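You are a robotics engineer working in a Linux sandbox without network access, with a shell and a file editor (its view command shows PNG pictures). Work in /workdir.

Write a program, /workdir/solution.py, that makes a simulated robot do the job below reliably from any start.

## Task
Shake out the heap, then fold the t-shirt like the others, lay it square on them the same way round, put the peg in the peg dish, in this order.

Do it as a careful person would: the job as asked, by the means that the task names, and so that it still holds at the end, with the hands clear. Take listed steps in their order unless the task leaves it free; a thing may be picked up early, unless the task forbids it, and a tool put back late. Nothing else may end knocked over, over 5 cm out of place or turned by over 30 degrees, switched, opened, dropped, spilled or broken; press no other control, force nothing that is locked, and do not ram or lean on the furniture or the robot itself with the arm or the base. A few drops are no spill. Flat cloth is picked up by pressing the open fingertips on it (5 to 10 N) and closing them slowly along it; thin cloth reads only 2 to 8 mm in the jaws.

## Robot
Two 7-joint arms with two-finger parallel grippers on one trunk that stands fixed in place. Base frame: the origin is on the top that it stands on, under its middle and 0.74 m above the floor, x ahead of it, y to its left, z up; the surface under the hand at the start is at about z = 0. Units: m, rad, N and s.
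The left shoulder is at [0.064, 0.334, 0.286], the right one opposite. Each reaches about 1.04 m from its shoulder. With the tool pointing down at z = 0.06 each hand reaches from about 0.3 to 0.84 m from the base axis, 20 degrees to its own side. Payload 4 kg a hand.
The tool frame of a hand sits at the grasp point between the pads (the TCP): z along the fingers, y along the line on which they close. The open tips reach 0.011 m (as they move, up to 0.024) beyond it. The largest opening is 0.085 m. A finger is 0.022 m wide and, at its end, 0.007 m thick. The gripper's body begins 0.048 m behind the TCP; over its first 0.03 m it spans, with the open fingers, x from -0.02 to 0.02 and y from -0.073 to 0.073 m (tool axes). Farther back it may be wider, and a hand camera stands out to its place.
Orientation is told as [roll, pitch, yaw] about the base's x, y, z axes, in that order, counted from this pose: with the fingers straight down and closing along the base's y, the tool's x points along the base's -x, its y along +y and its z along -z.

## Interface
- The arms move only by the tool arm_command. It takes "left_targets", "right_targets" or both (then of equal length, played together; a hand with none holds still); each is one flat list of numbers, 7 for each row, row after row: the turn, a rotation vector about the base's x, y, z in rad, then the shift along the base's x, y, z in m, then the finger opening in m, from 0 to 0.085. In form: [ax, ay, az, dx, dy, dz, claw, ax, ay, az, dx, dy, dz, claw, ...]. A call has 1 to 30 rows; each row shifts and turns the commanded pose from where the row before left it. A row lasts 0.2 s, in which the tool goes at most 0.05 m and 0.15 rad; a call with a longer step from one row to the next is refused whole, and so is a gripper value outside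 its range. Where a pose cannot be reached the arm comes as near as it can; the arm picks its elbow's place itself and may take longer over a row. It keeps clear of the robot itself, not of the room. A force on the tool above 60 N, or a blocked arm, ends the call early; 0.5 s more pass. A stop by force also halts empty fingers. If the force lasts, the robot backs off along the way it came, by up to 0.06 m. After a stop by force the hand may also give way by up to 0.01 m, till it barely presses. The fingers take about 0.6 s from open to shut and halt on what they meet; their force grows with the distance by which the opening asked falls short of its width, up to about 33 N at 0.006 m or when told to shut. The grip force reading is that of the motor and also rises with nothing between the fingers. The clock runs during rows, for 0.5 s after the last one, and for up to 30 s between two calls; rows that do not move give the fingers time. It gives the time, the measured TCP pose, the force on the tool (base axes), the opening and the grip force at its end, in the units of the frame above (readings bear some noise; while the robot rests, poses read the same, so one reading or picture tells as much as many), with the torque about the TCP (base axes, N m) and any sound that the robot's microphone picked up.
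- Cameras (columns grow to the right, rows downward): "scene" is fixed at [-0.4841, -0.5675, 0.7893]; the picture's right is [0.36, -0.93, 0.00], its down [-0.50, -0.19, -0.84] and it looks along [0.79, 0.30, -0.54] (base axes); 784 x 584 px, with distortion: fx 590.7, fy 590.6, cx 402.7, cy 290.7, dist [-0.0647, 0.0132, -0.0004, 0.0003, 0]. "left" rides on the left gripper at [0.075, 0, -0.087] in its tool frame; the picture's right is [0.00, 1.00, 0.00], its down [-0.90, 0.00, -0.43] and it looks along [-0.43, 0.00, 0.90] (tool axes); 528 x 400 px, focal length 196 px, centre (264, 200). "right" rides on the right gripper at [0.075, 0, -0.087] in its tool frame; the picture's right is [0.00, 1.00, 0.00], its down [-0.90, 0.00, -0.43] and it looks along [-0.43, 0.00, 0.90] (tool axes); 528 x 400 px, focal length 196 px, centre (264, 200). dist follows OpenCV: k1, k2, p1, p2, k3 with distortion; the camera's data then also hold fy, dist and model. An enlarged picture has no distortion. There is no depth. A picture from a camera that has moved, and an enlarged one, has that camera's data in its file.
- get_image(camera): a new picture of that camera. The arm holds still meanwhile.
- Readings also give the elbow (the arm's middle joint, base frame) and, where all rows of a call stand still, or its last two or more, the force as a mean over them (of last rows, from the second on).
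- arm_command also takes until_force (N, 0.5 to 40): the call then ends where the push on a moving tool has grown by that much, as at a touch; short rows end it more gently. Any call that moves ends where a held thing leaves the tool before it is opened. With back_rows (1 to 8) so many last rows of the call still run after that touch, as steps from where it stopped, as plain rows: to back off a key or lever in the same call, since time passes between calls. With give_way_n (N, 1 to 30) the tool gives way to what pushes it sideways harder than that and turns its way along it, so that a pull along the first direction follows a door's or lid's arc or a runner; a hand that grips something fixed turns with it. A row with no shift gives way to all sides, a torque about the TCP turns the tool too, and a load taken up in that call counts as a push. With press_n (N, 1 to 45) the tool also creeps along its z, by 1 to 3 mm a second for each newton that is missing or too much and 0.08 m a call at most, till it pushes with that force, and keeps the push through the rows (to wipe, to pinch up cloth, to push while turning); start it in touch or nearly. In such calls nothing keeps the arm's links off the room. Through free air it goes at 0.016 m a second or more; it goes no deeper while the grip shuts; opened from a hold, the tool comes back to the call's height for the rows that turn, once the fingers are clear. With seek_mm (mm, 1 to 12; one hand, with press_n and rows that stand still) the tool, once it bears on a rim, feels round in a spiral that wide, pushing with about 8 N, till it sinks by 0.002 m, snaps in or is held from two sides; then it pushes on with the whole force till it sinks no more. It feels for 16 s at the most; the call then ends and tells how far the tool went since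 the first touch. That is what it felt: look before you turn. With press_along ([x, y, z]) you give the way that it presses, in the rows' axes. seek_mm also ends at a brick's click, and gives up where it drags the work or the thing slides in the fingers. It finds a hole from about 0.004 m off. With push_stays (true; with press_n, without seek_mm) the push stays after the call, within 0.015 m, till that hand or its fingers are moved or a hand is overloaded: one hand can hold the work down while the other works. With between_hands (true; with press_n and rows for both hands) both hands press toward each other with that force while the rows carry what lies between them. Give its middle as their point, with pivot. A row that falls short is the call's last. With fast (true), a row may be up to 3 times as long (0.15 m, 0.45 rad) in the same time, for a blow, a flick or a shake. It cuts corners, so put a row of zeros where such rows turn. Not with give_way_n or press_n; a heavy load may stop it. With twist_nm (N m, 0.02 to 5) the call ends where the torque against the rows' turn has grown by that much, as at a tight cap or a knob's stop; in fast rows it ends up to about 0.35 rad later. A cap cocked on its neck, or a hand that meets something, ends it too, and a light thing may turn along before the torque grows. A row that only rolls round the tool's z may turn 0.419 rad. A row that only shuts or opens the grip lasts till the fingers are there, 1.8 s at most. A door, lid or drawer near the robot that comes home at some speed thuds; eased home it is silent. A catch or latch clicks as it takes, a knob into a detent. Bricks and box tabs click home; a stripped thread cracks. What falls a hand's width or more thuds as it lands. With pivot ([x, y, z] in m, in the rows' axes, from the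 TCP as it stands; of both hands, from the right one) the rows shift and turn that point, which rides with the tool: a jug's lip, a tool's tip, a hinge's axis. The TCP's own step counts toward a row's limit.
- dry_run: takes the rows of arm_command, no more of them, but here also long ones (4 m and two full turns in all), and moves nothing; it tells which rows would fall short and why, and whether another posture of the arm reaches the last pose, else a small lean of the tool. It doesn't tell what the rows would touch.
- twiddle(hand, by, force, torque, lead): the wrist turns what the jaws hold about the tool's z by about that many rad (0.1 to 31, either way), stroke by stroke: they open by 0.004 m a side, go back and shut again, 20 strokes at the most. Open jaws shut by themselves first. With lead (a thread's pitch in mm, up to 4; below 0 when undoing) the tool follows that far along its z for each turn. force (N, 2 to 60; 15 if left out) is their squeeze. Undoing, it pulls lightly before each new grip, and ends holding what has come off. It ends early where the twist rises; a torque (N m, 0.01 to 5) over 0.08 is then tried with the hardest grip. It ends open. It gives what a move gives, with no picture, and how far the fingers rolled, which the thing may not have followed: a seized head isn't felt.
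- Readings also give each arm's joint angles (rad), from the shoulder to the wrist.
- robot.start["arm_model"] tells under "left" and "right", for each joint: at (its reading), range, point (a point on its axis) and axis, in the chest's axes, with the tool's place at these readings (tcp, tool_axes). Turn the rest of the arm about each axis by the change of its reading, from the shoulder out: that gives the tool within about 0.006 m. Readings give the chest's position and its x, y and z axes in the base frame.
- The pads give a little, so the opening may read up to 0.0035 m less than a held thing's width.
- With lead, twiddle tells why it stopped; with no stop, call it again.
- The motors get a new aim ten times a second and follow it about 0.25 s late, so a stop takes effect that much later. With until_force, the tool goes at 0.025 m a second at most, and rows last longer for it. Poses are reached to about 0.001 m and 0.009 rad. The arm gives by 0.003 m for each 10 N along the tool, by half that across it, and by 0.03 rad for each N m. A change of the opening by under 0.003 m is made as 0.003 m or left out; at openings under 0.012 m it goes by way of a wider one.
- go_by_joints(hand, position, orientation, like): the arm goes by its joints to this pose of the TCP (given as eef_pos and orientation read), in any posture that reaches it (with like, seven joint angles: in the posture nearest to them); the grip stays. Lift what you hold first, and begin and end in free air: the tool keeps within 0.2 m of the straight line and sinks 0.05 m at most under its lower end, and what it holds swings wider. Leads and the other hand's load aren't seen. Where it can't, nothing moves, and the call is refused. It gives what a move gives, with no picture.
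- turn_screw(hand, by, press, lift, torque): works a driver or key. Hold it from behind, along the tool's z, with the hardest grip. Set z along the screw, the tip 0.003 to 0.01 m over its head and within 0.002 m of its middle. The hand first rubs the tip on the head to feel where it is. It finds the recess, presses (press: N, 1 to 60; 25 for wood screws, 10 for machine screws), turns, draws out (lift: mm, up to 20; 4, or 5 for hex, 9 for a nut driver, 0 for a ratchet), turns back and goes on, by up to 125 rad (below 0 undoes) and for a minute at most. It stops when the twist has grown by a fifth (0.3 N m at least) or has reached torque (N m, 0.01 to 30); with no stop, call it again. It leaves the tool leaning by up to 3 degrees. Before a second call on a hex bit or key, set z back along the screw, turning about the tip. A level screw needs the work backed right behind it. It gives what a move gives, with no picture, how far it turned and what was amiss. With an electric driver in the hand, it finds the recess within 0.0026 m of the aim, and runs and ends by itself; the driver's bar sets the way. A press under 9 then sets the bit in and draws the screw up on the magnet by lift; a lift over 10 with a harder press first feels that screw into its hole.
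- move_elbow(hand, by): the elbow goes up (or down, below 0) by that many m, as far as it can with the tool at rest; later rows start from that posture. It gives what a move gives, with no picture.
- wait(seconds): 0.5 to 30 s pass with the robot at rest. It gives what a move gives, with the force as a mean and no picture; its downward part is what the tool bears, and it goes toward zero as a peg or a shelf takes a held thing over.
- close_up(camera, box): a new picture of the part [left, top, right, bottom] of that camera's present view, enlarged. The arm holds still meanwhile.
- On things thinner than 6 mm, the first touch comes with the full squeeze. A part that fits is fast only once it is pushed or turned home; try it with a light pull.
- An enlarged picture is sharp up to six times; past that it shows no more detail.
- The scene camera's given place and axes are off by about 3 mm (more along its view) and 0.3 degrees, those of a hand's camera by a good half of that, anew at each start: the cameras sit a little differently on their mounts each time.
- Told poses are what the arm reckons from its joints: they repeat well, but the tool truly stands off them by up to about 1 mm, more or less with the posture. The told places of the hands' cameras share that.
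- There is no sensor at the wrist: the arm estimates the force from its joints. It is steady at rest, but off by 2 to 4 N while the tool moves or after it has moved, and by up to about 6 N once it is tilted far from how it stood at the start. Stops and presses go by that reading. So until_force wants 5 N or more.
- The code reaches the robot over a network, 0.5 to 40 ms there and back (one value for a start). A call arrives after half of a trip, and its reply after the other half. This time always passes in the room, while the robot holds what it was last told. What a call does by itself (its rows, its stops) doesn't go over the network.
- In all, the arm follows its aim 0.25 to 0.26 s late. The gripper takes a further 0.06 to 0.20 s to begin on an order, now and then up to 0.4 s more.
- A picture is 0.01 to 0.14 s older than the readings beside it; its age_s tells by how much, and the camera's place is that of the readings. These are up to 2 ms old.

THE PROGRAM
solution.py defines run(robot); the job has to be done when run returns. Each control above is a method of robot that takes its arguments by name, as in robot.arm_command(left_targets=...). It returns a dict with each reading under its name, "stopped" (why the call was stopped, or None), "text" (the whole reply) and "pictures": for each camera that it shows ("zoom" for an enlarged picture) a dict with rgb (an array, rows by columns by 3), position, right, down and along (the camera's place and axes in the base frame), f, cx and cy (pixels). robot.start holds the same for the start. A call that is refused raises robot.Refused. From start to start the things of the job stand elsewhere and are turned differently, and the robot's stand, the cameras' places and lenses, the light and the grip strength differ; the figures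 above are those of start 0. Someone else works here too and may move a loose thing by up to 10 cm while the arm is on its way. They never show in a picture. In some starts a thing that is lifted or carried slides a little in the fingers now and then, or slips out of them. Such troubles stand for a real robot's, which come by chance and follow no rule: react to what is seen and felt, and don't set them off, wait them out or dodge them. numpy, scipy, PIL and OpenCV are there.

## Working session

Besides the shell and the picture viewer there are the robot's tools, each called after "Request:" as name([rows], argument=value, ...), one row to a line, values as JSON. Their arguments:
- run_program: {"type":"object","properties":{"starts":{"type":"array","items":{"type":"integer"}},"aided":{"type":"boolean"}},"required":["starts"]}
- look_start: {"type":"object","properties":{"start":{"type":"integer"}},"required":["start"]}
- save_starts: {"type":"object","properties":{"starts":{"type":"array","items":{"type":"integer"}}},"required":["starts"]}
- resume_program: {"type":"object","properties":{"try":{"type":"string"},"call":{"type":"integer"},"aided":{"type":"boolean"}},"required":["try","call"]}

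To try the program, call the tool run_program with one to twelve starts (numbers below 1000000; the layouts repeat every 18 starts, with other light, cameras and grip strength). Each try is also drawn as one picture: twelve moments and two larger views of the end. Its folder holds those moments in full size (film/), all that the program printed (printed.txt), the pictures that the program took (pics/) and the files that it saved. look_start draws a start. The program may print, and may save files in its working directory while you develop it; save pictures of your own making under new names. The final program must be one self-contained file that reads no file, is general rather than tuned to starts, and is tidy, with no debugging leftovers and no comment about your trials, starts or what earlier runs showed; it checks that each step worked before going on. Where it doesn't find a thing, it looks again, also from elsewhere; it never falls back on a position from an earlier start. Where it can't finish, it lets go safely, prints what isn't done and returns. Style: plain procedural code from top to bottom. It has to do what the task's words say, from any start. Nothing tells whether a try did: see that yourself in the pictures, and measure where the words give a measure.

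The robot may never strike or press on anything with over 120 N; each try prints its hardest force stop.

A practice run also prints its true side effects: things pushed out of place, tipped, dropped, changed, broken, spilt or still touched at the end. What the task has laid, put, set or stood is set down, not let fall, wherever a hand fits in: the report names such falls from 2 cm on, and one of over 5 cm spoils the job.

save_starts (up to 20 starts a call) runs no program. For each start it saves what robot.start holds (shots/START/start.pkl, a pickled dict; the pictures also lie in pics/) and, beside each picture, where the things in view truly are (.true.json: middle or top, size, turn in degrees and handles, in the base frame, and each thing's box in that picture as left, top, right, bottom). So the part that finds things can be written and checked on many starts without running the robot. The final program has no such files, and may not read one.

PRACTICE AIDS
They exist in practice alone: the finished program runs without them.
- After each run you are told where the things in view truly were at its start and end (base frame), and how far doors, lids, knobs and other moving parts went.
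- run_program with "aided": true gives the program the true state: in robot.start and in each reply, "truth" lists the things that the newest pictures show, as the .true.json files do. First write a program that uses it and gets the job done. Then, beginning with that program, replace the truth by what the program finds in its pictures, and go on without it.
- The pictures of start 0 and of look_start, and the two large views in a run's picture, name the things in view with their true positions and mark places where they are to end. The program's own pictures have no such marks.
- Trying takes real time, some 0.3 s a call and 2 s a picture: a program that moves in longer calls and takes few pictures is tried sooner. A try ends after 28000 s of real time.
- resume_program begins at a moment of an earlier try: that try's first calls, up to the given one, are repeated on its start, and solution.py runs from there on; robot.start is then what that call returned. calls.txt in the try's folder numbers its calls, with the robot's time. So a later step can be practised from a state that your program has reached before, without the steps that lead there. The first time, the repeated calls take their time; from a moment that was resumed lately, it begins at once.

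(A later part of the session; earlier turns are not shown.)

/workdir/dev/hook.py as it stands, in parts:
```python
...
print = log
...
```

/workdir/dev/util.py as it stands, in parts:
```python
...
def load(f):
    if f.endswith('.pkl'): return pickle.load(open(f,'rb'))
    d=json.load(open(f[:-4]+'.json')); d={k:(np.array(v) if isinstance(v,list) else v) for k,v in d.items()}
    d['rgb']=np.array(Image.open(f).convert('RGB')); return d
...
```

```bash
cd /workdir; python - <<'EOF'
import json,glob,numpy as np
for n in range(18):
    f=glob.glob(f'shots/{n}/pics/*scene*.true.json')+glob.glob(f'shots/{n}/pics/*right*.true.json')
    seen={}
    for g in f:
        for t in json.load(open(g))['things']:
            if 'centre' in t and t['name']!='blue work t-shirt' and 'tote' not in t['name']: seen[(t['name'],t['centre'][2])]=(t['centre'][:2],t.get('yaw'))
    print(n,[(k[0][:8],k[1],*v) for k,v in sorted(seen.items())])
EOF
```

```text
0 [('folded w', 0.013, [0.178, -0.662], -93.0), ('folded w', 0.033, [0.164, -0.662], -92.0), ('peg', 0.009, [0.498, -0.551], 123.0), ('peg dish', 0.015, [0.485, -0.714], -112.0), ('shirt tr', 0.013, [0.169, -0.661], -92.0)]
1 [('folded w', 0.013, [0.18, -0.575], -92.0), ('folded w', 0.033, [0.165, -0.577], -91.0), ('peg', 0.009, [0.437, -0.465], -126.0), ('peg dish', 0.015, [0.523, -0.579], -96.0), ('shirt tr', 0.013, [0.171, -0.575], -91.0)]
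2 [('folded w', 0.013, [0.187, -0.618], -88.0), ('folded w', 0.033, [0.174, -0.626], -86.0), ('peg', 0.009, [0.519, -0.539], 91.0), ('peg dish', 0.015, [0.479, -0.676], -89.0), ('shirt tr', 0.013, [0.179, -0.623], -87.0)]
3 [('folded w', 0.013, [0.2, -0.676], -93.0), ('folded w', 0.033, [0.185, -0.677], -92.0), ('peg', 0.009, [0.474, -0.558], 62.0), ('shirt tr', 0.013, [0.19, -0.675], -92.0)]
4 [('folded w', 0.013, [0.182, -0.656], -89.0), ('folded w', 0.033, [0.169, -0.662], -87.0), ('peg', 0.009, [0.454, -0.552], 110.0), ('peg dish', 0.015, [0.487, -0.705], -72.0), ('shirt tr', 0.013, [0.174, -0.66], -88.0)]
5 [('folded w', 0.033, [0.175, -0.601], -86.0), ('peg', 0.009, [0.449, -0.557], -61.0), ('peg dish', 0.015, [0.498, -0.689], -61.0)]
6 [('folded w', 0.013, [0.182, -0.576], -94.0), ('folded w', 0.033, [0.167, -0.575], -92.0), ('peg', 0.009, [0.458, -0.476], 65.0), ('peg dish', 0.015, [0.519, -0.608], -118.0), ('shirt tr', 0.013, [0.173, -0.574], -93.0)]
7 [('folded w', 0.013, [0.178, -0.653], -93.0), ('folded w', 0.033, [0.163, -0.654], -92.0), ('peg', 0.009, [0.479, -0.597], 57.0), ('peg dish', 0.015, [0.473, -0.729], -102.0), ('shirt tr', 0.013, [0.169, -0.652], -92.0)]
8 [('folded w', 0.013, [0.186, -0.56], -88.0), ('folded w', 0.033, [0.173, -0.568], -86.0), ('peg', 0.009, [0.44, -0.496], 38.0), ('peg dish', 0.015, [0.493, -0.633], -104.0), ('shirt tr', 0.013, [0.178, -0.565], -87.0)]
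9 [('peg', 0.009, [0.39, -0.601], -71.0), ('peg dish', 0.015, [0.388, -0.71], -15.0)]
10 [('peg', 0.009, [0.393, -0.562], 100.0), ('peg dish', 0.015, [0.378, -0.672], 91.0)]
11 [('folded w', 0.013, [0.195, -0.649], -91.0), ('folded w', 0.033, [0.18, -0.652], -89.0), ('peg', 0.009, [0.467, -0.577], 11.0), ('peg dish', 0.015, [0.522, -0.74], -97.0), ('shirt tr', 0.013, [0.185, -0.65], -90.0)]
12 [('peg', 0.009, [0.38, -0.563], -100.0), ('peg dish', 0.015, [0.41, -0.684], -106.0)]
13 [('folded w', 0.013, [0.187, -0.596], -89.0), ('folded w', 0.033, [0.174, -0.602], -87.0), ('peg', 0.009, [0.498, -0.503], -140.0), ('peg dish', 0.015, [0.526, -0.667], -92.0), ('shirt tr', 0.013, [0.179, -0.6], -88.0)]
14 [('folded w', 0.013, [0.131, -0.645], -90.0), ('folded w', 0.033, [0.117, -0.65], -88.0), ('peg', 0.009, [0.371, -0.553], 177.0), ('peg dish', 0.015, [0.423, -0.708], -90.0), ('shirt tr', 0.013, [0.122, -0.648], -89.0)]
15 [('folded w', 0.013, [0.178, -0.599], -93.0), ('folded w', 0.033, [0.163, -0.599], -91.0), ('peg', 0.009, [0.46, -0.55], -90.0), ('peg dish', 0.015, [0.481, -0.673], -90.0), ('shirt tr', 0.013, [0.168, -0.597], -92.0)]
16 [('peg', 0.009, [0.361, -0.555], -79.0), ('peg dish', 0.015, [0.409, -0.684], -151.0)]
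17 [('peg', 0.009, [0.381, -0.56], -111.0), ('peg dish', 0.015, [0.41, -0.71], -15.0)]
```

```bash
cd /workdir; ls; wc -l src/*.py dev/*.py; cat src/a_motion.py
```

```text
dev
mk.sh
pics
runs
shots
solution.py
src
src_v1
start0
v
  284 src/a_motion.py
  237 src/b_vision.py
  206 src/c_unfold.py
   57 src/d_fold.py
   69 src/f_job.py
  113 dev/base.py
   18 dev/e1.py
   22 dev/e2.py
   46 dev/e3.py
   25 dev/e4.py
   25 dev/e5.py
   39 dev/hook.py
   51 dev/kin.py
   17 dev/m1.py
   26 dev/m2.py
   17 dev/m3.py
   25 dev/m4.py
   24 dev/main1.py
   12 dev/main2.py
   42 dev/mock.py
   13 dev/show.py
    6 dev/t1.py
   36 dev/t2.py
   19 dev/t3.py
   11 dev/t4.py
   18 dev/t5.py
   21 dev/t6.py
   17 dev/t7.py
   44 dev/util.py
 1540 total
import cv2
import numpy as np
from scipy.ndimage import gaussian_filter1d, maximum_filter1d
from scipy.optimize import least_squares
from scipy.spatial.transform import Rotation

HANDS = ('left', 'right')
OTHER = {'left': 'right', 'right': 'left'}
SHOULDER = {'left': np.array([0.06, 0.33, 0.286]), 'right': np.array([0.06, -0.33, 0.286])}
LINKS = (0, 0, 0.4208, 0, 0.3143, 0, 0.3095)
JOINT_LIMITS = np.array([3.05, 2.2, 3.05, 2.53, 3.05, 2.04, 3.05])
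ARM_RADII = np.array([0.06, 0.065, 0.07, 0.07, 0.07, 0.06] + [0.047] * 7 + [0.03, 0.02, 0.02, 0.012])
POSTS = np.concatenate([np.linspace([0, 0, 0.03], [-0.19, 0, 0.95], 10)]
                       + [np.linspace(top * [1, 1, 0.1], top, 4) for top in SHOULDER.values()])
OPEN = 0.085
RESTING = {'left': ([1.9, 0.22, 1.22, 1.56, -0.32, 1.8, 0.5], -0.08), 'right': ([0.6, 0, 0, 1.27, 0.1, 1.77, -0.65], 0)}

# How firmly a waypoint keeps its lean along and across the jaws' travel, and its yaw.
LOOSE, STEADY, PINCH, AIMED, FIXED = (0.1, 0.1, 0.15), (0.5, 0.25, 2), (8, 0.4, 8), (3, 3, 3), (30, 30, 30)

state = {}


class Setback(Exception):
    """A step did not work out; the job goes on from a fresh look."""


# ---------------------------------------------------------------- arms
# A pose is [x, y, z, lean x, lean y, yaw, opening]: the hand is yawed, then its tip is leaned toward (lean x, lean y).

def unit(vector):
    return np.asarray(vector, float) / np.linalg.norm(vector)


def across(vector):
    return np.array([-vector[1], vector[0]])


def heading(vector):
    return np.arctan2(vector[1], vector[0])


def turn_of(poses):
    poses = np.reshape(poses, (-1, 7))
    lean = np.c_[poses[:, 4], -poses[:, 3], 0 * poses[:, 3]]
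    return Rotation.from_rotvec(lean) * Rotation.from_rotvec(poses[:, 5:6] * [0, 0, 1])


def take_reading(reply):
    state['reply'] = reply
    for hand in HANDS:
        turn = Rotation.from_euler('xyz', reply[hand + '_orientation'])
        tip = turn.apply([0, 0, -1])
        lean = tip[:2] / np.sinc(np.arccos(np.clip(-tip[2], -1, 1)) / np.pi)
        yaw = (Rotation.from_rotvec([lean[1], -lean[0], 0]).inv() * turn).as_rotvec()[2]
        yaw += 2 * np.pi * np.round((state[hand][5] - yaw) / (2 * np.pi))
        state[hand] = np.r_[reply[hand + '_eef_pos'], lean, yaw, state[hand][6]]


def arm_frames(hand, joints):
    """Joint points, joint axes, tool point and tool axes for a batch of joint angles."""
    side = 1 if hand == 'left' else -1
    x, y, z = np.eye(3)[:, None] + np.zeros((len(joints), 3))
    point = SHOULDER[hand] + 0 * x
    signs = np.array([-side, 1, side, 1, side, 1, side])
    cos, sin = np.cos(joints * signs).T[..., None], np.sin(joints * signs).T[..., None]
    points, axes = [], []
    for i in range(7):
        points.append(point)
        if i % 2:
            axes.append(y)
            x, z = cos[i] * x - sin[i] * z, cos[i] * z + sin[i] * x
        else:
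            axes.append(signs[i] * z)
            x, y = cos[i] * x + sin[i] * y, cos[i] * y - sin[i] * x
            point = point + LINKS[i] * z
    return np.stack(points, 1), np.stack(axes, 1), point, np.stack([-x, -y, z], 2)


def arm_spheres(hand, joints, opening):
    points, _, tcp, tool = arm_frames(hand, joints)
    shoulder, elbow, wrist = points[:, 1], points[:, 3], points[:, 5]
    spheres = [shoulder + (elbow - shoulder) * k for k in (0.3, 0.48, 0.6, 0.72, 0.85, 1)]
    spheres += [elbow + (wrist - elbow) * k for k in (0.25, 0.5, 0.75, 1)]
    spheres += [tcp + tool @ np.array(k) for k in ([0, 0, -0.24], [0, 0, -0.17], [0, 0, -0.1], [0.08, 0, -0.1])]
    spheres += [tcp - 0.055 * tool[..., 2] + k * (0.025 + 0.35 * opening[:, None]) * tool[..., 1] for k in (-1, 1)]
    return np.stack(spheres + [tcp], 1)


def follow(hand, paths):
    """Joint angles with which the arm follows each of a batch of pose paths, moving its joints least."""
    goals = turn_of(paths).as_matrix().reshape(paths.shape[:2] + (3, 3)) * [-1, 1, -1]
    joints = np.tile(state['reply'][hand + '_joint angles'], (len(paths), 1))
    offset = arm_frames(hand, joints[:1])[2] - state[hand][:3]
    course = []
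    for k in list(range(paths.shape[1])) + [-1]:
        points, axes, tcp, tool = arm_frames(hand, joints)
        spin = goals[:, k] @ tool.transpose(0, 2, 1)
        spin = spin[:, [2, 0, 1], [1, 2, 0]] - spin[:, [1, 2, 0], [2, 0, 1]]
        error = np.concatenate([paths[:, k, :3] + offset - tcp, 0.15 * spin], 1)
        jacobian = np.concatenate([np.cross(axes, tcp[:, None] - points), 0.3 * axes], 2)
        normal = jacobian.transpose(0, 2, 1) @ jacobian + 3e-4 * np.eye(6)
        joints = joints + (jacobian @ np.linalg.solve(normal, error[..., None]))[..., 0]
        course.append(joints)
    return np.stack(course[:-2] + course[-1:], 1)


def room_clearance(spheres):
    """Gap between each sphere of an arm and the shelf, the neighbouring bench, the walls and the table."""
    wall, edge = state['corner']
    gaps = [wall + np.interp(spheres[..., 2], [0.05, 0.4], [0.012, -0.02]) - spheres[..., 0],
            spheres[..., 1] - edge + 1.36, spheres[..., 2] + 0.03]
    for low, high in (([wall - 0.365, edge - 0.255, 0.36], [2, 2, 0.38]), ([wall - 0.35, edge - 0.24, 0.38], [2, 2, 0.47]),
                      ([wall - 0.15, edge - 0.24, 0.27], [2, 2, 0.36]), ([wall - 0.5, edge + 0.02, 0], [2, 2, 0.2])):
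        outside = np.maximum(low - spheres, spheres - high)
        gaps.append(np.linalg.norm(np.maximum(outside, 0), axis=-1) + np.minimum(outside.max(-1), 0))
    return np.min(gaps, 0) - ARM_RADII


def nearest(spheres, others):
    squares = np.square(others).sum(-1)[:, None] - 2 * spheres @ others.transpose(0, 2, 1)
    return np.sqrt(squares.min(-1) + np.square(spheres).sum(-1) + 1e-9)


def strain(hand, paths, others):
    """Residuals that grow where paths come near limits, singular postures, the room or the other arm."""
    joints = follow(hand, paths)
    count, steps = joints.shape[:2]
    spheres = arm_spheres(hand, joints.reshape(-1, 7), paths[..., 6].ravel()).reshape(count, steps, -1, 3)
    wrist = paths[..., :3] + 0.3095 * turn_of(paths).apply([0, 0, 1]).reshape(count, steps, 3) - SHOULDER[hand]
    span = np.linalg.norm(wrist, axis=-1)
    arm_gap = nearest(spheres, others) - ARM_RADII
    post_gap = (nearest(spheres, POSTS[None]) - ARM_RADII)[..., 4:]
    excess = [40 * (span - 0.715), 40 * (0.27 - span), 4 * (np.abs(joints) - JOINT_LIMITS + 0.15),
              1.0 * (0.45 - joints[..., 5]), 3 * (0.18 - np.linalg.norm(wrist[..., :2], axis=-1)),
              2 * (np.linalg.norm(paths[..., 3:5], axis=-1) - 1.6), 30 * (0.035 - room_clearance(spheres)),
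              30 * (0.09 - arm_gap), 30 * (0.08 - post_gap)]
    motion = np.diff(joints, axis=1, prepend=np.tile(state['reply'][hand + '_joint angles'], (count, 1, 1)))
    outward = wrist[:, -1, :2] / np.linalg.norm(wrist[:, -1, :2], axis=1, keepdims=True)
    elbow = spheres[:, -1, 5, :2] - SHOULDER[hand][:2]
    posture = [2.5 * (outward[:, 0] * elbow[:, 1] - outward[:, 1] * elbow[:, 0] - RESTING[hand][1])]
    parts = [np.maximum(part, 0) for part in excess] + [0.8 * motion] + posture
    return np.concatenate([part.reshape(count, -1) for part in parts], 1), spheres


def plan(hand, knots, firmness, samples, others):
    """Choose lean and yaw at the knots, as near the wanted ones as the arm and the room allow."""
    places = np.concatenate([k + np.arange(1, n + 1) / n for k, n in enumerate(samples)])
    blend = np.maximum(1 - np.abs(places[:, None] - np.arange(len(knots))), 0)
    cos, sin = np.cos(knots[1:, 5]), np.sin(knots[1:, 5])

    def changed(changes):
        trial = np.tile(knots, (len(changes), 1, 1))
        trial[:, 1:, 3:6] += changes.reshape(len(changes), -1, 3)
        return trial

    def residuals(changes):
        x, y, yaw = changes.reshape(len(changes), -1, 3).transpose(2, 0, 1)
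        wanted = np.stack([cos * y - sin * x, cos * x + sin * y, yaw], -1) * firmness
        return np.c_[strain(hand, blend @ changed(changes), others)[0], wanted.reshape(len(changes), -1)]

    def slopes(change):
        values = residuals(change + np.r_[np.zeros((1, len(change))), 0.01 * np.eye(len(change))])
        return (values[1:] - values[0]).T / 0.01

    share = np.where(firmness[:, 1] < 1, np.clip(0.35 + 1.3 * (knots[1:, 2] - 0.3), 0.35, 1), 0)
    leans = [(0, 0, 0)] + [(r * np.cos(a), r * np.sin(a), 0) for r in (0.7, 1.3) for a in np.arange(10) * np.pi / 5]
    guesses = np.array([np.outer(share, lean).ravel() for lean in leans])
    guess = guesses[np.argmin(np.square(residuals(guesses)).sum(1))]
    best = least_squares(lambda change: residuals(change[None])[0], guess, slopes, max_nfev=14, ftol=0.01).x
    knots = changed(best[None])[0]
    return knots, strain(hand, (blend @ knots)[None], others)[1][0]


def to(point=None, z=None, yaw=None, lean=(0, 0), grip=None, firm=LOOSE):
    """A waypoint; what is left out stays as it was at the waypoint before."""
    pose = np.full(7, np.nan)
    if point is not None:
        pose[:len(point)] = point
    for index, value in ((2, z), (slice(3, 5), lean), (5, yaw), (6, grip)):
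        if value is not None:
            pose[index] = value
    return pose, firm


def route(left=None, right=None, speed=0.5):
    """Poses, one for each row, that lead the hands through their waypoints together."""
    wishes = {hand: points for hand, points in (('right', right), ('left', left)) if points}
    knots = {}
    for hand, points in wishes.items():
        knots[hand] = [state[hand]]
        for pose, _ in points:
            knots[hand].append(np.where(np.isnan(pose), knots[hand][-1], pose))
        knots[hand] = np.array(knots[hand])

    def longest(columns):
        return np.max([np.linalg.norm(np.diff(k[:, columns], axis=0), axis=1) for k in knots.values()], 0)

    samples = np.ceil(np.maximum(longest(slice(0, 3)) / 0.06, longest(slice(5, 6)) / 0.3) + 1.01).astype(int)
    bodies = {hand: arm_spheres(hand, np.array([state['reply'][hand + '_joint angles']]), state[hand][6:])
              for hand in HANDS}
    order = list(wishes)
    if len(order) == 2:
        bodies['left'] = bodies['left'] * 0 + SHOULDER['left']
        order.append('right')
    wanted = dict(knots)
    for step, hand in enumerate(order):
        if step == 2 and (nearest(bodies['left'], bodies['right']) - ARM_RADII).min() > 0.085:
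            break
        firmness = np.array([firm for _, firm in wishes[hand]], float)
        knots[hand], bodies[hand] = plan(hand, wanted[hand], firmness, samples, bodies[OTHER[hand]])
    for hand in wishes:
        if room_clearance(bodies[hand]).min() < min(0.003, room_clearance(bodies[hand][0]).min() - 0.003):
            raise Setback(f'the {hand} arm has no clear way')
    counts = np.maximum(longest(slice(0, 3)) / (0.2 * np.array(speed)), longest(slice(3, 6)) / 0.3)
    counts = np.maximum(np.ceil(counts - 0.05), 1).astype(int)
    return {hand: np.concatenate([np.linspace(k[i], k[i + 1], n + 1)[1:] for i, n in enumerate(counts)])
            for hand, k in knots.items()}


def extend(paths, shifts, grips=None):
    """Append rows that shift all the hands alike and may change their opening."""
    longer = {}
    for hand, path in paths.items():
        rows = np.tile(path[-1], (len(shifts), 1))
        rows[:, :3] += np.cumsum(shifts, axis=0)
        if grips is not None:
            rows[:, 6] = grips
        longer[hand] = np.r_[path, rows]
    return longer


def staying(*hands):
    return {hand: state[hand][None] for hand in hands}


def play(paths, **options):
    """Run the poses on the robot; a call that ends early is a setback."""
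    length = len(next(iter(paths.values())))
    for first in range(0, length, 30):
        for hand, path in paths.items():
            poses = np.r_[[path[first - 1] if first else state[hand]], path[first:first + 30]]
            turns = (turn_of(poses[1:]) * turn_of(poses[:-1]).inv()).as_rotvec()
            options[hand + '_targets'] = np.c_[turns, np.diff(poses[:, :3], axis=0), poses[1:, 6]].ravel().tolist()
            state[hand] = poses[-1]
        goals = {hand: state[hand][:3] for hand in paths}
        take_reading(state['robot'].arm_command(fast='press_n' not in options, **options))
        if state['reply']['stopped']:
            raise Setback(state['reply']['stopped'])
        if any(np.linalg.norm(state[hand][:3] - goal) > 0.025 for hand, goal in goals.items()):
            raise Setback('a hand fell short')


def move(left=None, right=None, speed=0.5):
    play(route(left, right, speed))


def settle_elbow(hand):
    """Bring the elbow of a resting arm back to its usual side; the left one leans away from the shelf."""
    like, wanted = RESTING[hand]
    elbow = arm_frames(hand, np.array([state['reply'][hand + '_joint angles']]))[0][0, 3] - SHOULDER[hand]
    if abs(elbow[:2] @ across(unit((state[hand][:3] - SHOULDER[hand])[:2])) - wanted) > 0.04:
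        take_reading(state['robot'].go_by_joints(hand=hand, position=state[hand][:3].tolist(), like=like,
                                                 orientation=turn_of(state[hand])[0].as_euler('xyz').tolist()))


def holds(hand):
    return state[hand][6] == 0 and state['reply'][hand + '_grip_width'] > 0.0007


def check_holds(*hands):
    for hand in hands:
        if not holds(hand):
            raise Setback(f'the {hand} hand has no cloth')


def jaw_yaw(hand, point, direction, wanted=None):
    """The yaw that makes the jaws travel along a direction and keeps the wrist far from its stops."""
    if wanted is None:
        wanted = heading(np.asarray(point)[:2] - SHOULDER[hand][:2]) + np.pi - 0.5 * (hand == 'left')
    yaw = heading(direction) + np.pi / 2
    return yaw + np.pi * np.round((wanted - yaw) / np.pi)
```

```bash
cd /workdir; cat src/b_vision.py
```

```text
# ---------------------------------------------------------------- pictures
# Plans are pictures redrawn as seen from straight above: columns run along x, rows along y.

CELL = 0.002
PLAN_ORIGIN = np.array([-0.25, -1.0])
PLAN_SIZE = (550, 800)
PLAN_X, PLAN_Y = np.meshgrid(*(PLAN_ORIGIN[k] + CELL * np.arange(PLAN_SIZE[k]) for k in (0, 1)))


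def camera_matrix(picture):
    right, down, along = (np.array(picture[key]) for key in ('right', 'down', 'along'))
    return np.array([picture['f'] * right + (picture['cx'] - 0.5) * along,
                     picture['f'] * down + (picture['cy'] - 0.5) * along, along])


def project(picture, points):
    pixels = (np.asarray(points) - picture['position']) @ camera_matrix(picture).T
    return pixels[..., :2] / np.maximum(pixels[..., 2:], 1e-3)


def table_grey(picture):
    pixels = picture['rgb'][::6, ::6].reshape(-1, 3).astype(np.float32)
    greys = pixels[(pixels.min(1) > 50) & (np.ptp(pixels, axis=1) < 0.27 * pixels.max(1))]
    return np.median(greys, axis=0) if len(greys) > 100 else np.full(3, 130, np.float32)


def plan_view(picture, z):
    cells = np.array([[CELL, 0, 0], [0, CELL, 0], np.r_[PLAN_ORIGIN, z] - picture['position']]).T
    warp = camera_matrix(picture) @ cells
    rgb = cv2.GaussianBlur(picture['rgb'] * (130 / picture.get('grey', table_grey(picture))), (0, 0), 0.7)
    rgb = cv2.warpPerspective(rgb, warp, PLAN_SIZE, flags=cv2.INTER_LINEAR | cv2.WARP_INVERSE_MAP)
    rgb[warp[2, 0] * np.arange(PLAN_SIZE[0]) + warp[2, 1] * np.arange(PLAN_SIZE[1])[:, None] + warp[2, 2] < 0.01] = 0
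    return rgb


def photograph(hand):
    return state['robot'].get_image(camera=hand)['pictures'][hand]


def enlarge(hand, picture, points):
    """A sharper picture of the part of the view that holds the points of the table."""
    pixels = project(picture, np.c_[points, np.zeros(len(points))])
    size = np.array(picture['rgb'].shape[1::-1])
    half = size * np.clip(((np.ptp(pixels, axis=0) + 24) / size).max(), 0.18, 1) / 2
    middle = np.clip((pixels.min(0) + pixels.max(0)) / 2, half, size - half)
    box = np.r_[middle - half, middle + half].round().astype(int).tolist()
    return dict(state['robot'].close_up(camera=hand, box=box)['pictures']['zoom'], grey=table_grey(picture))


def colour_mask(rgb, colour):
    red, green, blue = cv2.split(rgb)
    total = red + green + blue + 30
    if colour == 'blue':
        return (blue - red > 0.1 * total) & (blue > green)
    if colour == 'green':
        return (green - red > 0.08 * total) & (green > blue)
    if colour == 'red':
        return (red - green > 0.13 * total) & (green - blue < 0.08 * total)
    return (green - blue > 0.1 * total) & (red > green)


def grown(mask, cells):
    return cv2.dilate(mask.astype(np.uint8), np.ones((2 * cells + 1,) * 2, np.uint8)) > 0


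def largest_blob(mask):
    """The largest patch of a mask, with its holes filled."""
    mask = cv2.morphologyEx(mask.astype(np.uint8), cv2.MORPH_OPEN, np.ones((3, 3), np.uint8))
    outlines = cv2.findContours(mask, cv2.RETR_EXTERNAL, cv2.CHAIN_APPROX_NONE)[0]
    blob = np.zeros_like(mask)
    if outlines:
        cv2.drawContours(blob, [max(outlines, key=cv2.contourArea)], -1, 1, -1)
    return blob > 0


def points_of(mask):
    return np.c_[PLAN_X[mask], PLAN_Y[mask]]


def box_of(points):
    """Middle, long axis, length and width of the smallest rectangle round the points."""
    corners = cv2.boxPoints(cv2.minAreaRect((1000 * points).astype(np.float32))).astype(float) / 1000
    long, short = sorted((corners[1] - corners[0], corners[2] - corners[1]), key=np.linalg.norm, reverse=True)
    return corners.mean(0), unit(long), np.linalg.norm(long), np.linalg.norm(short)


def end_of(cloth, direction, radius=0.045):
    """The middle of the cloth that lies farthest in a direction."""
    return cloth[np.linalg.norm(cloth - cloth[np.argmax(cloth @ direction)], axis=1) < radius].mean(0)


def outline_of(mask):
    """The border of a patch, anticlockwise, with a point every cell's width."""
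    border = max(cv2.findContours(mask.astype(np.uint8), cv2.RETR_EXTERNAL, cv2.CHAIN_APPROX_NONE)[0], key=len)
    border = gaussian_filter1d(border[::-1, 0] * CELL + PLAN_ORIGIN, 1.5, axis=0, mode='wrap')
    run = np.r_[0, np.cumsum(np.linalg.norm(np.diff(border, axis=0), axis=1))]
    return np.stack([np.interp(np.arange(0, run[-1], CELL), run, column) for column in border.T], 1)


def turns_of(border, steps):
    """How much a border turns outward within so many steps either way."""
    before, after = border - np.roll(border, steps, 0), np.roll(border, -steps, 0) - border
    return np.arctan2(before[:, 0] * after[:, 1] - before[:, 1] * after[:, 0], (before * after).sum(1))


def corners_of(border, steps, least):
    turn = turns_of(border, steps)
    return np.flatnonzero((turn > least) & (turn >= maximum_filter1d(turn, 2 * steps + 1, mode='wrap')))


def find_room_corner(picture):
    """Where the green mat of the next bench meets the back wall; the shelf and the side wall are reckoned from it."""
    mat = points_of(largest_blob(colour_mask(plan_view(picture, 0), 'green')))
    if len(mat) < 500:
        return None
    edge = np.percentile(mat[:, 1], 0.5) - 0.005
    return np.array([mat[mat[:, 1] < edge + 0.025, 0].max(), edge])


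# ---------------------------------------------------------------- reading the shirt
# Places on the shirt are [down, sideways] from the middle between the two tips of its collar.

SHIRT_LENGTH, BODY_HALF, SLEEVE_REACH = 0.676, 0.245, 0.345
FOLDED_HALF, FOLDED_LENGTH = 0.143, 0.36
INSET = 0.014


def on_table(collar, places):
    middle, down = collar
    return middle + np.asarray(places) @ np.array([down, across(down)])


def on_shirt(collar, points):
    middle, down = collar
    return (points - middle) @ np.array([down, across(down)]).T


def find_collar(border):
    """The shallow arc between two sharp tips: its middle and the way down the shirt, or None."""
    best, collar = 1.15, None
    tips, sharp, wide = corners_of(border, 6, 0.5), turns_of(border, 6), turns_of(border, 22)
    for first in tips:
        for last in tips:
            steps = (last - first) % len(border)
            width = np.linalg.norm(border[last] - border[first])
            if not (60 < steps < 100 and width > 0.11):
                continue
            guess = (border[first] + border[last]) / 2, across(unit(border[last] - border[first]))
            down, sideways = on_shirt(guess, np.roll(border, -first, 0)[:steps + 1]).T
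            arc = 1 - (2 * sideways / width) ** 2
            depth = down @ arc / (arc @ arc)
            excess = [np.std(down - depth * arc) / 0.005, abs(steps * CELL - 0.154) / 0.02, 1 - depth / 0.014,
                      (0.95 - sharp[[first, last]].min()) / 0.35, (wide[[first, last]].max() - 1.2) / 0.3]
            misfit = np.linalg.norm(np.maximum(excess, 0))
            if misfit < best:
                best, collar = misfit, guess
    return collar


def neckline_depth(picture, collar, side):
    """How much darker than its surroundings the seam of the front neckline is on one side."""
    blue = cv2.GaussianBlur(picture['rgb'][..., 2].astype(np.float32), (0, 0), 0.6)
    share, depths = np.linspace(0.35, 0.8, 40), []
    for drop in np.arange(0.08, 0.126, 0.005):
        sideways = side * (0.088 * share + np.arange(-0.02, 0.0205, 0.001)[:, None])
        points = on_table(collar, np.dstack([drop * (1 - share ** 2) + 0 * sideways, sideways]))
        pixels = project(picture, np.dstack([points, 0 * sideways + 0.005])).astype(np.float32)
        levels = np.log(cv2.remap(blue, pixels[..., 0], pixels[..., 1], cv2.INTER_LINEAR) + 1)
        depths.append(np.percentile((levels[:-12] + levels[12:]) / 2 - levels[6:-6], 25, axis=1).max())
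    return max(depths)


def find_hem_corner(border, collar):
    """The corner of the hem on the side nearer the robot, as an index into the border, and that side; or None."""
    side = -np.sign(across(collar[1])[0])
    best, found = 1, None
    for index in corners_of(border, 12, 0.8):
        down, sideways = on_shirt(collar, border[index])
        longer = np.hypot(down, sideways) - np.hypot(SHIRT_LENGTH, BODY_HALF)
        askew = np.arctan2(side * sideways, down) - np.arctan2(BODY_HALF, SHIRT_LENGTH)
        misfit = np.hypot((longer + 0.03) / 0.085, (askew - 0.05) / 0.28)
        if misfit < best:
            best, found = misfit, (index, int(side))
    return found


def square_hem(border, collar, index, side):
    """Where the fold line meets a hem that lies flat and single from its corner, or None."""
    walk = np.roll(border, -index, 0)
    hem, seam = (walk[::-1], walk) if side > 0 else (walk, walk[::-1])
    along_hem, along_seam = unit(hem[80] - hem[10]), unit(seam[120] - seam[10])
    crooked = np.abs((hem[10:80] - hem[10]) @ across(along_hem)).max()
    if crooked > 0.012 or abs(along_hem @ along_seam) > 0.22 or along_seam @ collar[1] > -0.97:
        return None
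    inward = np.abs((hem[:80] - seam[25:120].mean(0)) @ across(along_seam))
    return hem[np.argmin(np.abs(inward - BODY_HALF + FOLDED_HALF))] + INSET * along_seam


def shoulder_spot(border, collar, side):
    """Just inside the shoulder's edge, where the fold line meets it."""
    places = on_shirt(collar, border)
    near = places[(np.abs(side * places[:, 1] - FOLDED_HALF) < 0.012) & (places[:, 0] < 0.09)]
    return on_table(collar, [near[:, 0].min() + INSET + 0.004, side * FOLDED_HALF]) if len(near) else None


def find_loose_corner(border, cloth):
    """On a shirt drawn out by two far ends: the loose corner of the hem and the way from it along the hem, or None."""
    best, found = 0.6, None
    for side in (1, -1):
        end = end_of(cloth, [0.5, side])
        walk = np.roll(border, -np.argmin(np.linalg.norm(border - end - [0, 0.03 * side], axis=1)), axis=0)[::side]
        reach = np.linalg.norm(walk - end, axis=1)
        first = np.argmax(reach > 0.17)
        for k in range(first + 60, min(first + 220, len(walk) - 15)):
            way = unit(walk[first] - walk[k])
            crooked = np.abs((walk[first:k] - walk[k]) @ across(way)).max()
            turn = np.arccos(np.clip(unit(walk[k - 14] - walk[k]) @ unit(walk[k] - walk[k + 14]), -1, 1))
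            score = turn - 25 * crooked - 6 * max(abs(reach[k] - 0.43) - 0.03, 0)
            if score > best and way[0] > 0.3 and way[1] * side > 0.25:
                best, found = score, (walk[k], unit(walk[k - 50] - walk[k - 4]))
    return found


def folded_shape(border, collar):
    """For a shirt with both sides folded in: its axis as a collar, its length, and how far it is off a neat band."""
    down, sideways = on_shirt(collar, border).T
    length = np.percentile(down[np.abs(sideways) < 0.1], 90)
    edges = [(down > 0.08) & (down < length - 0.04) & (side * sideways > 0) for side in (1, -1)]
    if length < 0.25 or min(edge.sum() for edge in edges) < 40:
        return collar, length, 1
    slope, offset = np.mean([np.polyfit(down[edge], sideways[edge], 1) for edge in edges], 0)
    axis = on_table(collar, [0, offset]), unit(collar[1] + slope * across(collar[1]))
    down, sideways = on_shirt(axis, border).T
    flaw = max(np.abs(np.abs(sideways[edges[0] | edges[1]]) - FOLDED_HALF).max(), abs(offset), -down.min())
    return axis, np.median(down[(np.abs(sideways) < 0.11) & (down > 0.15)]), flaw
```

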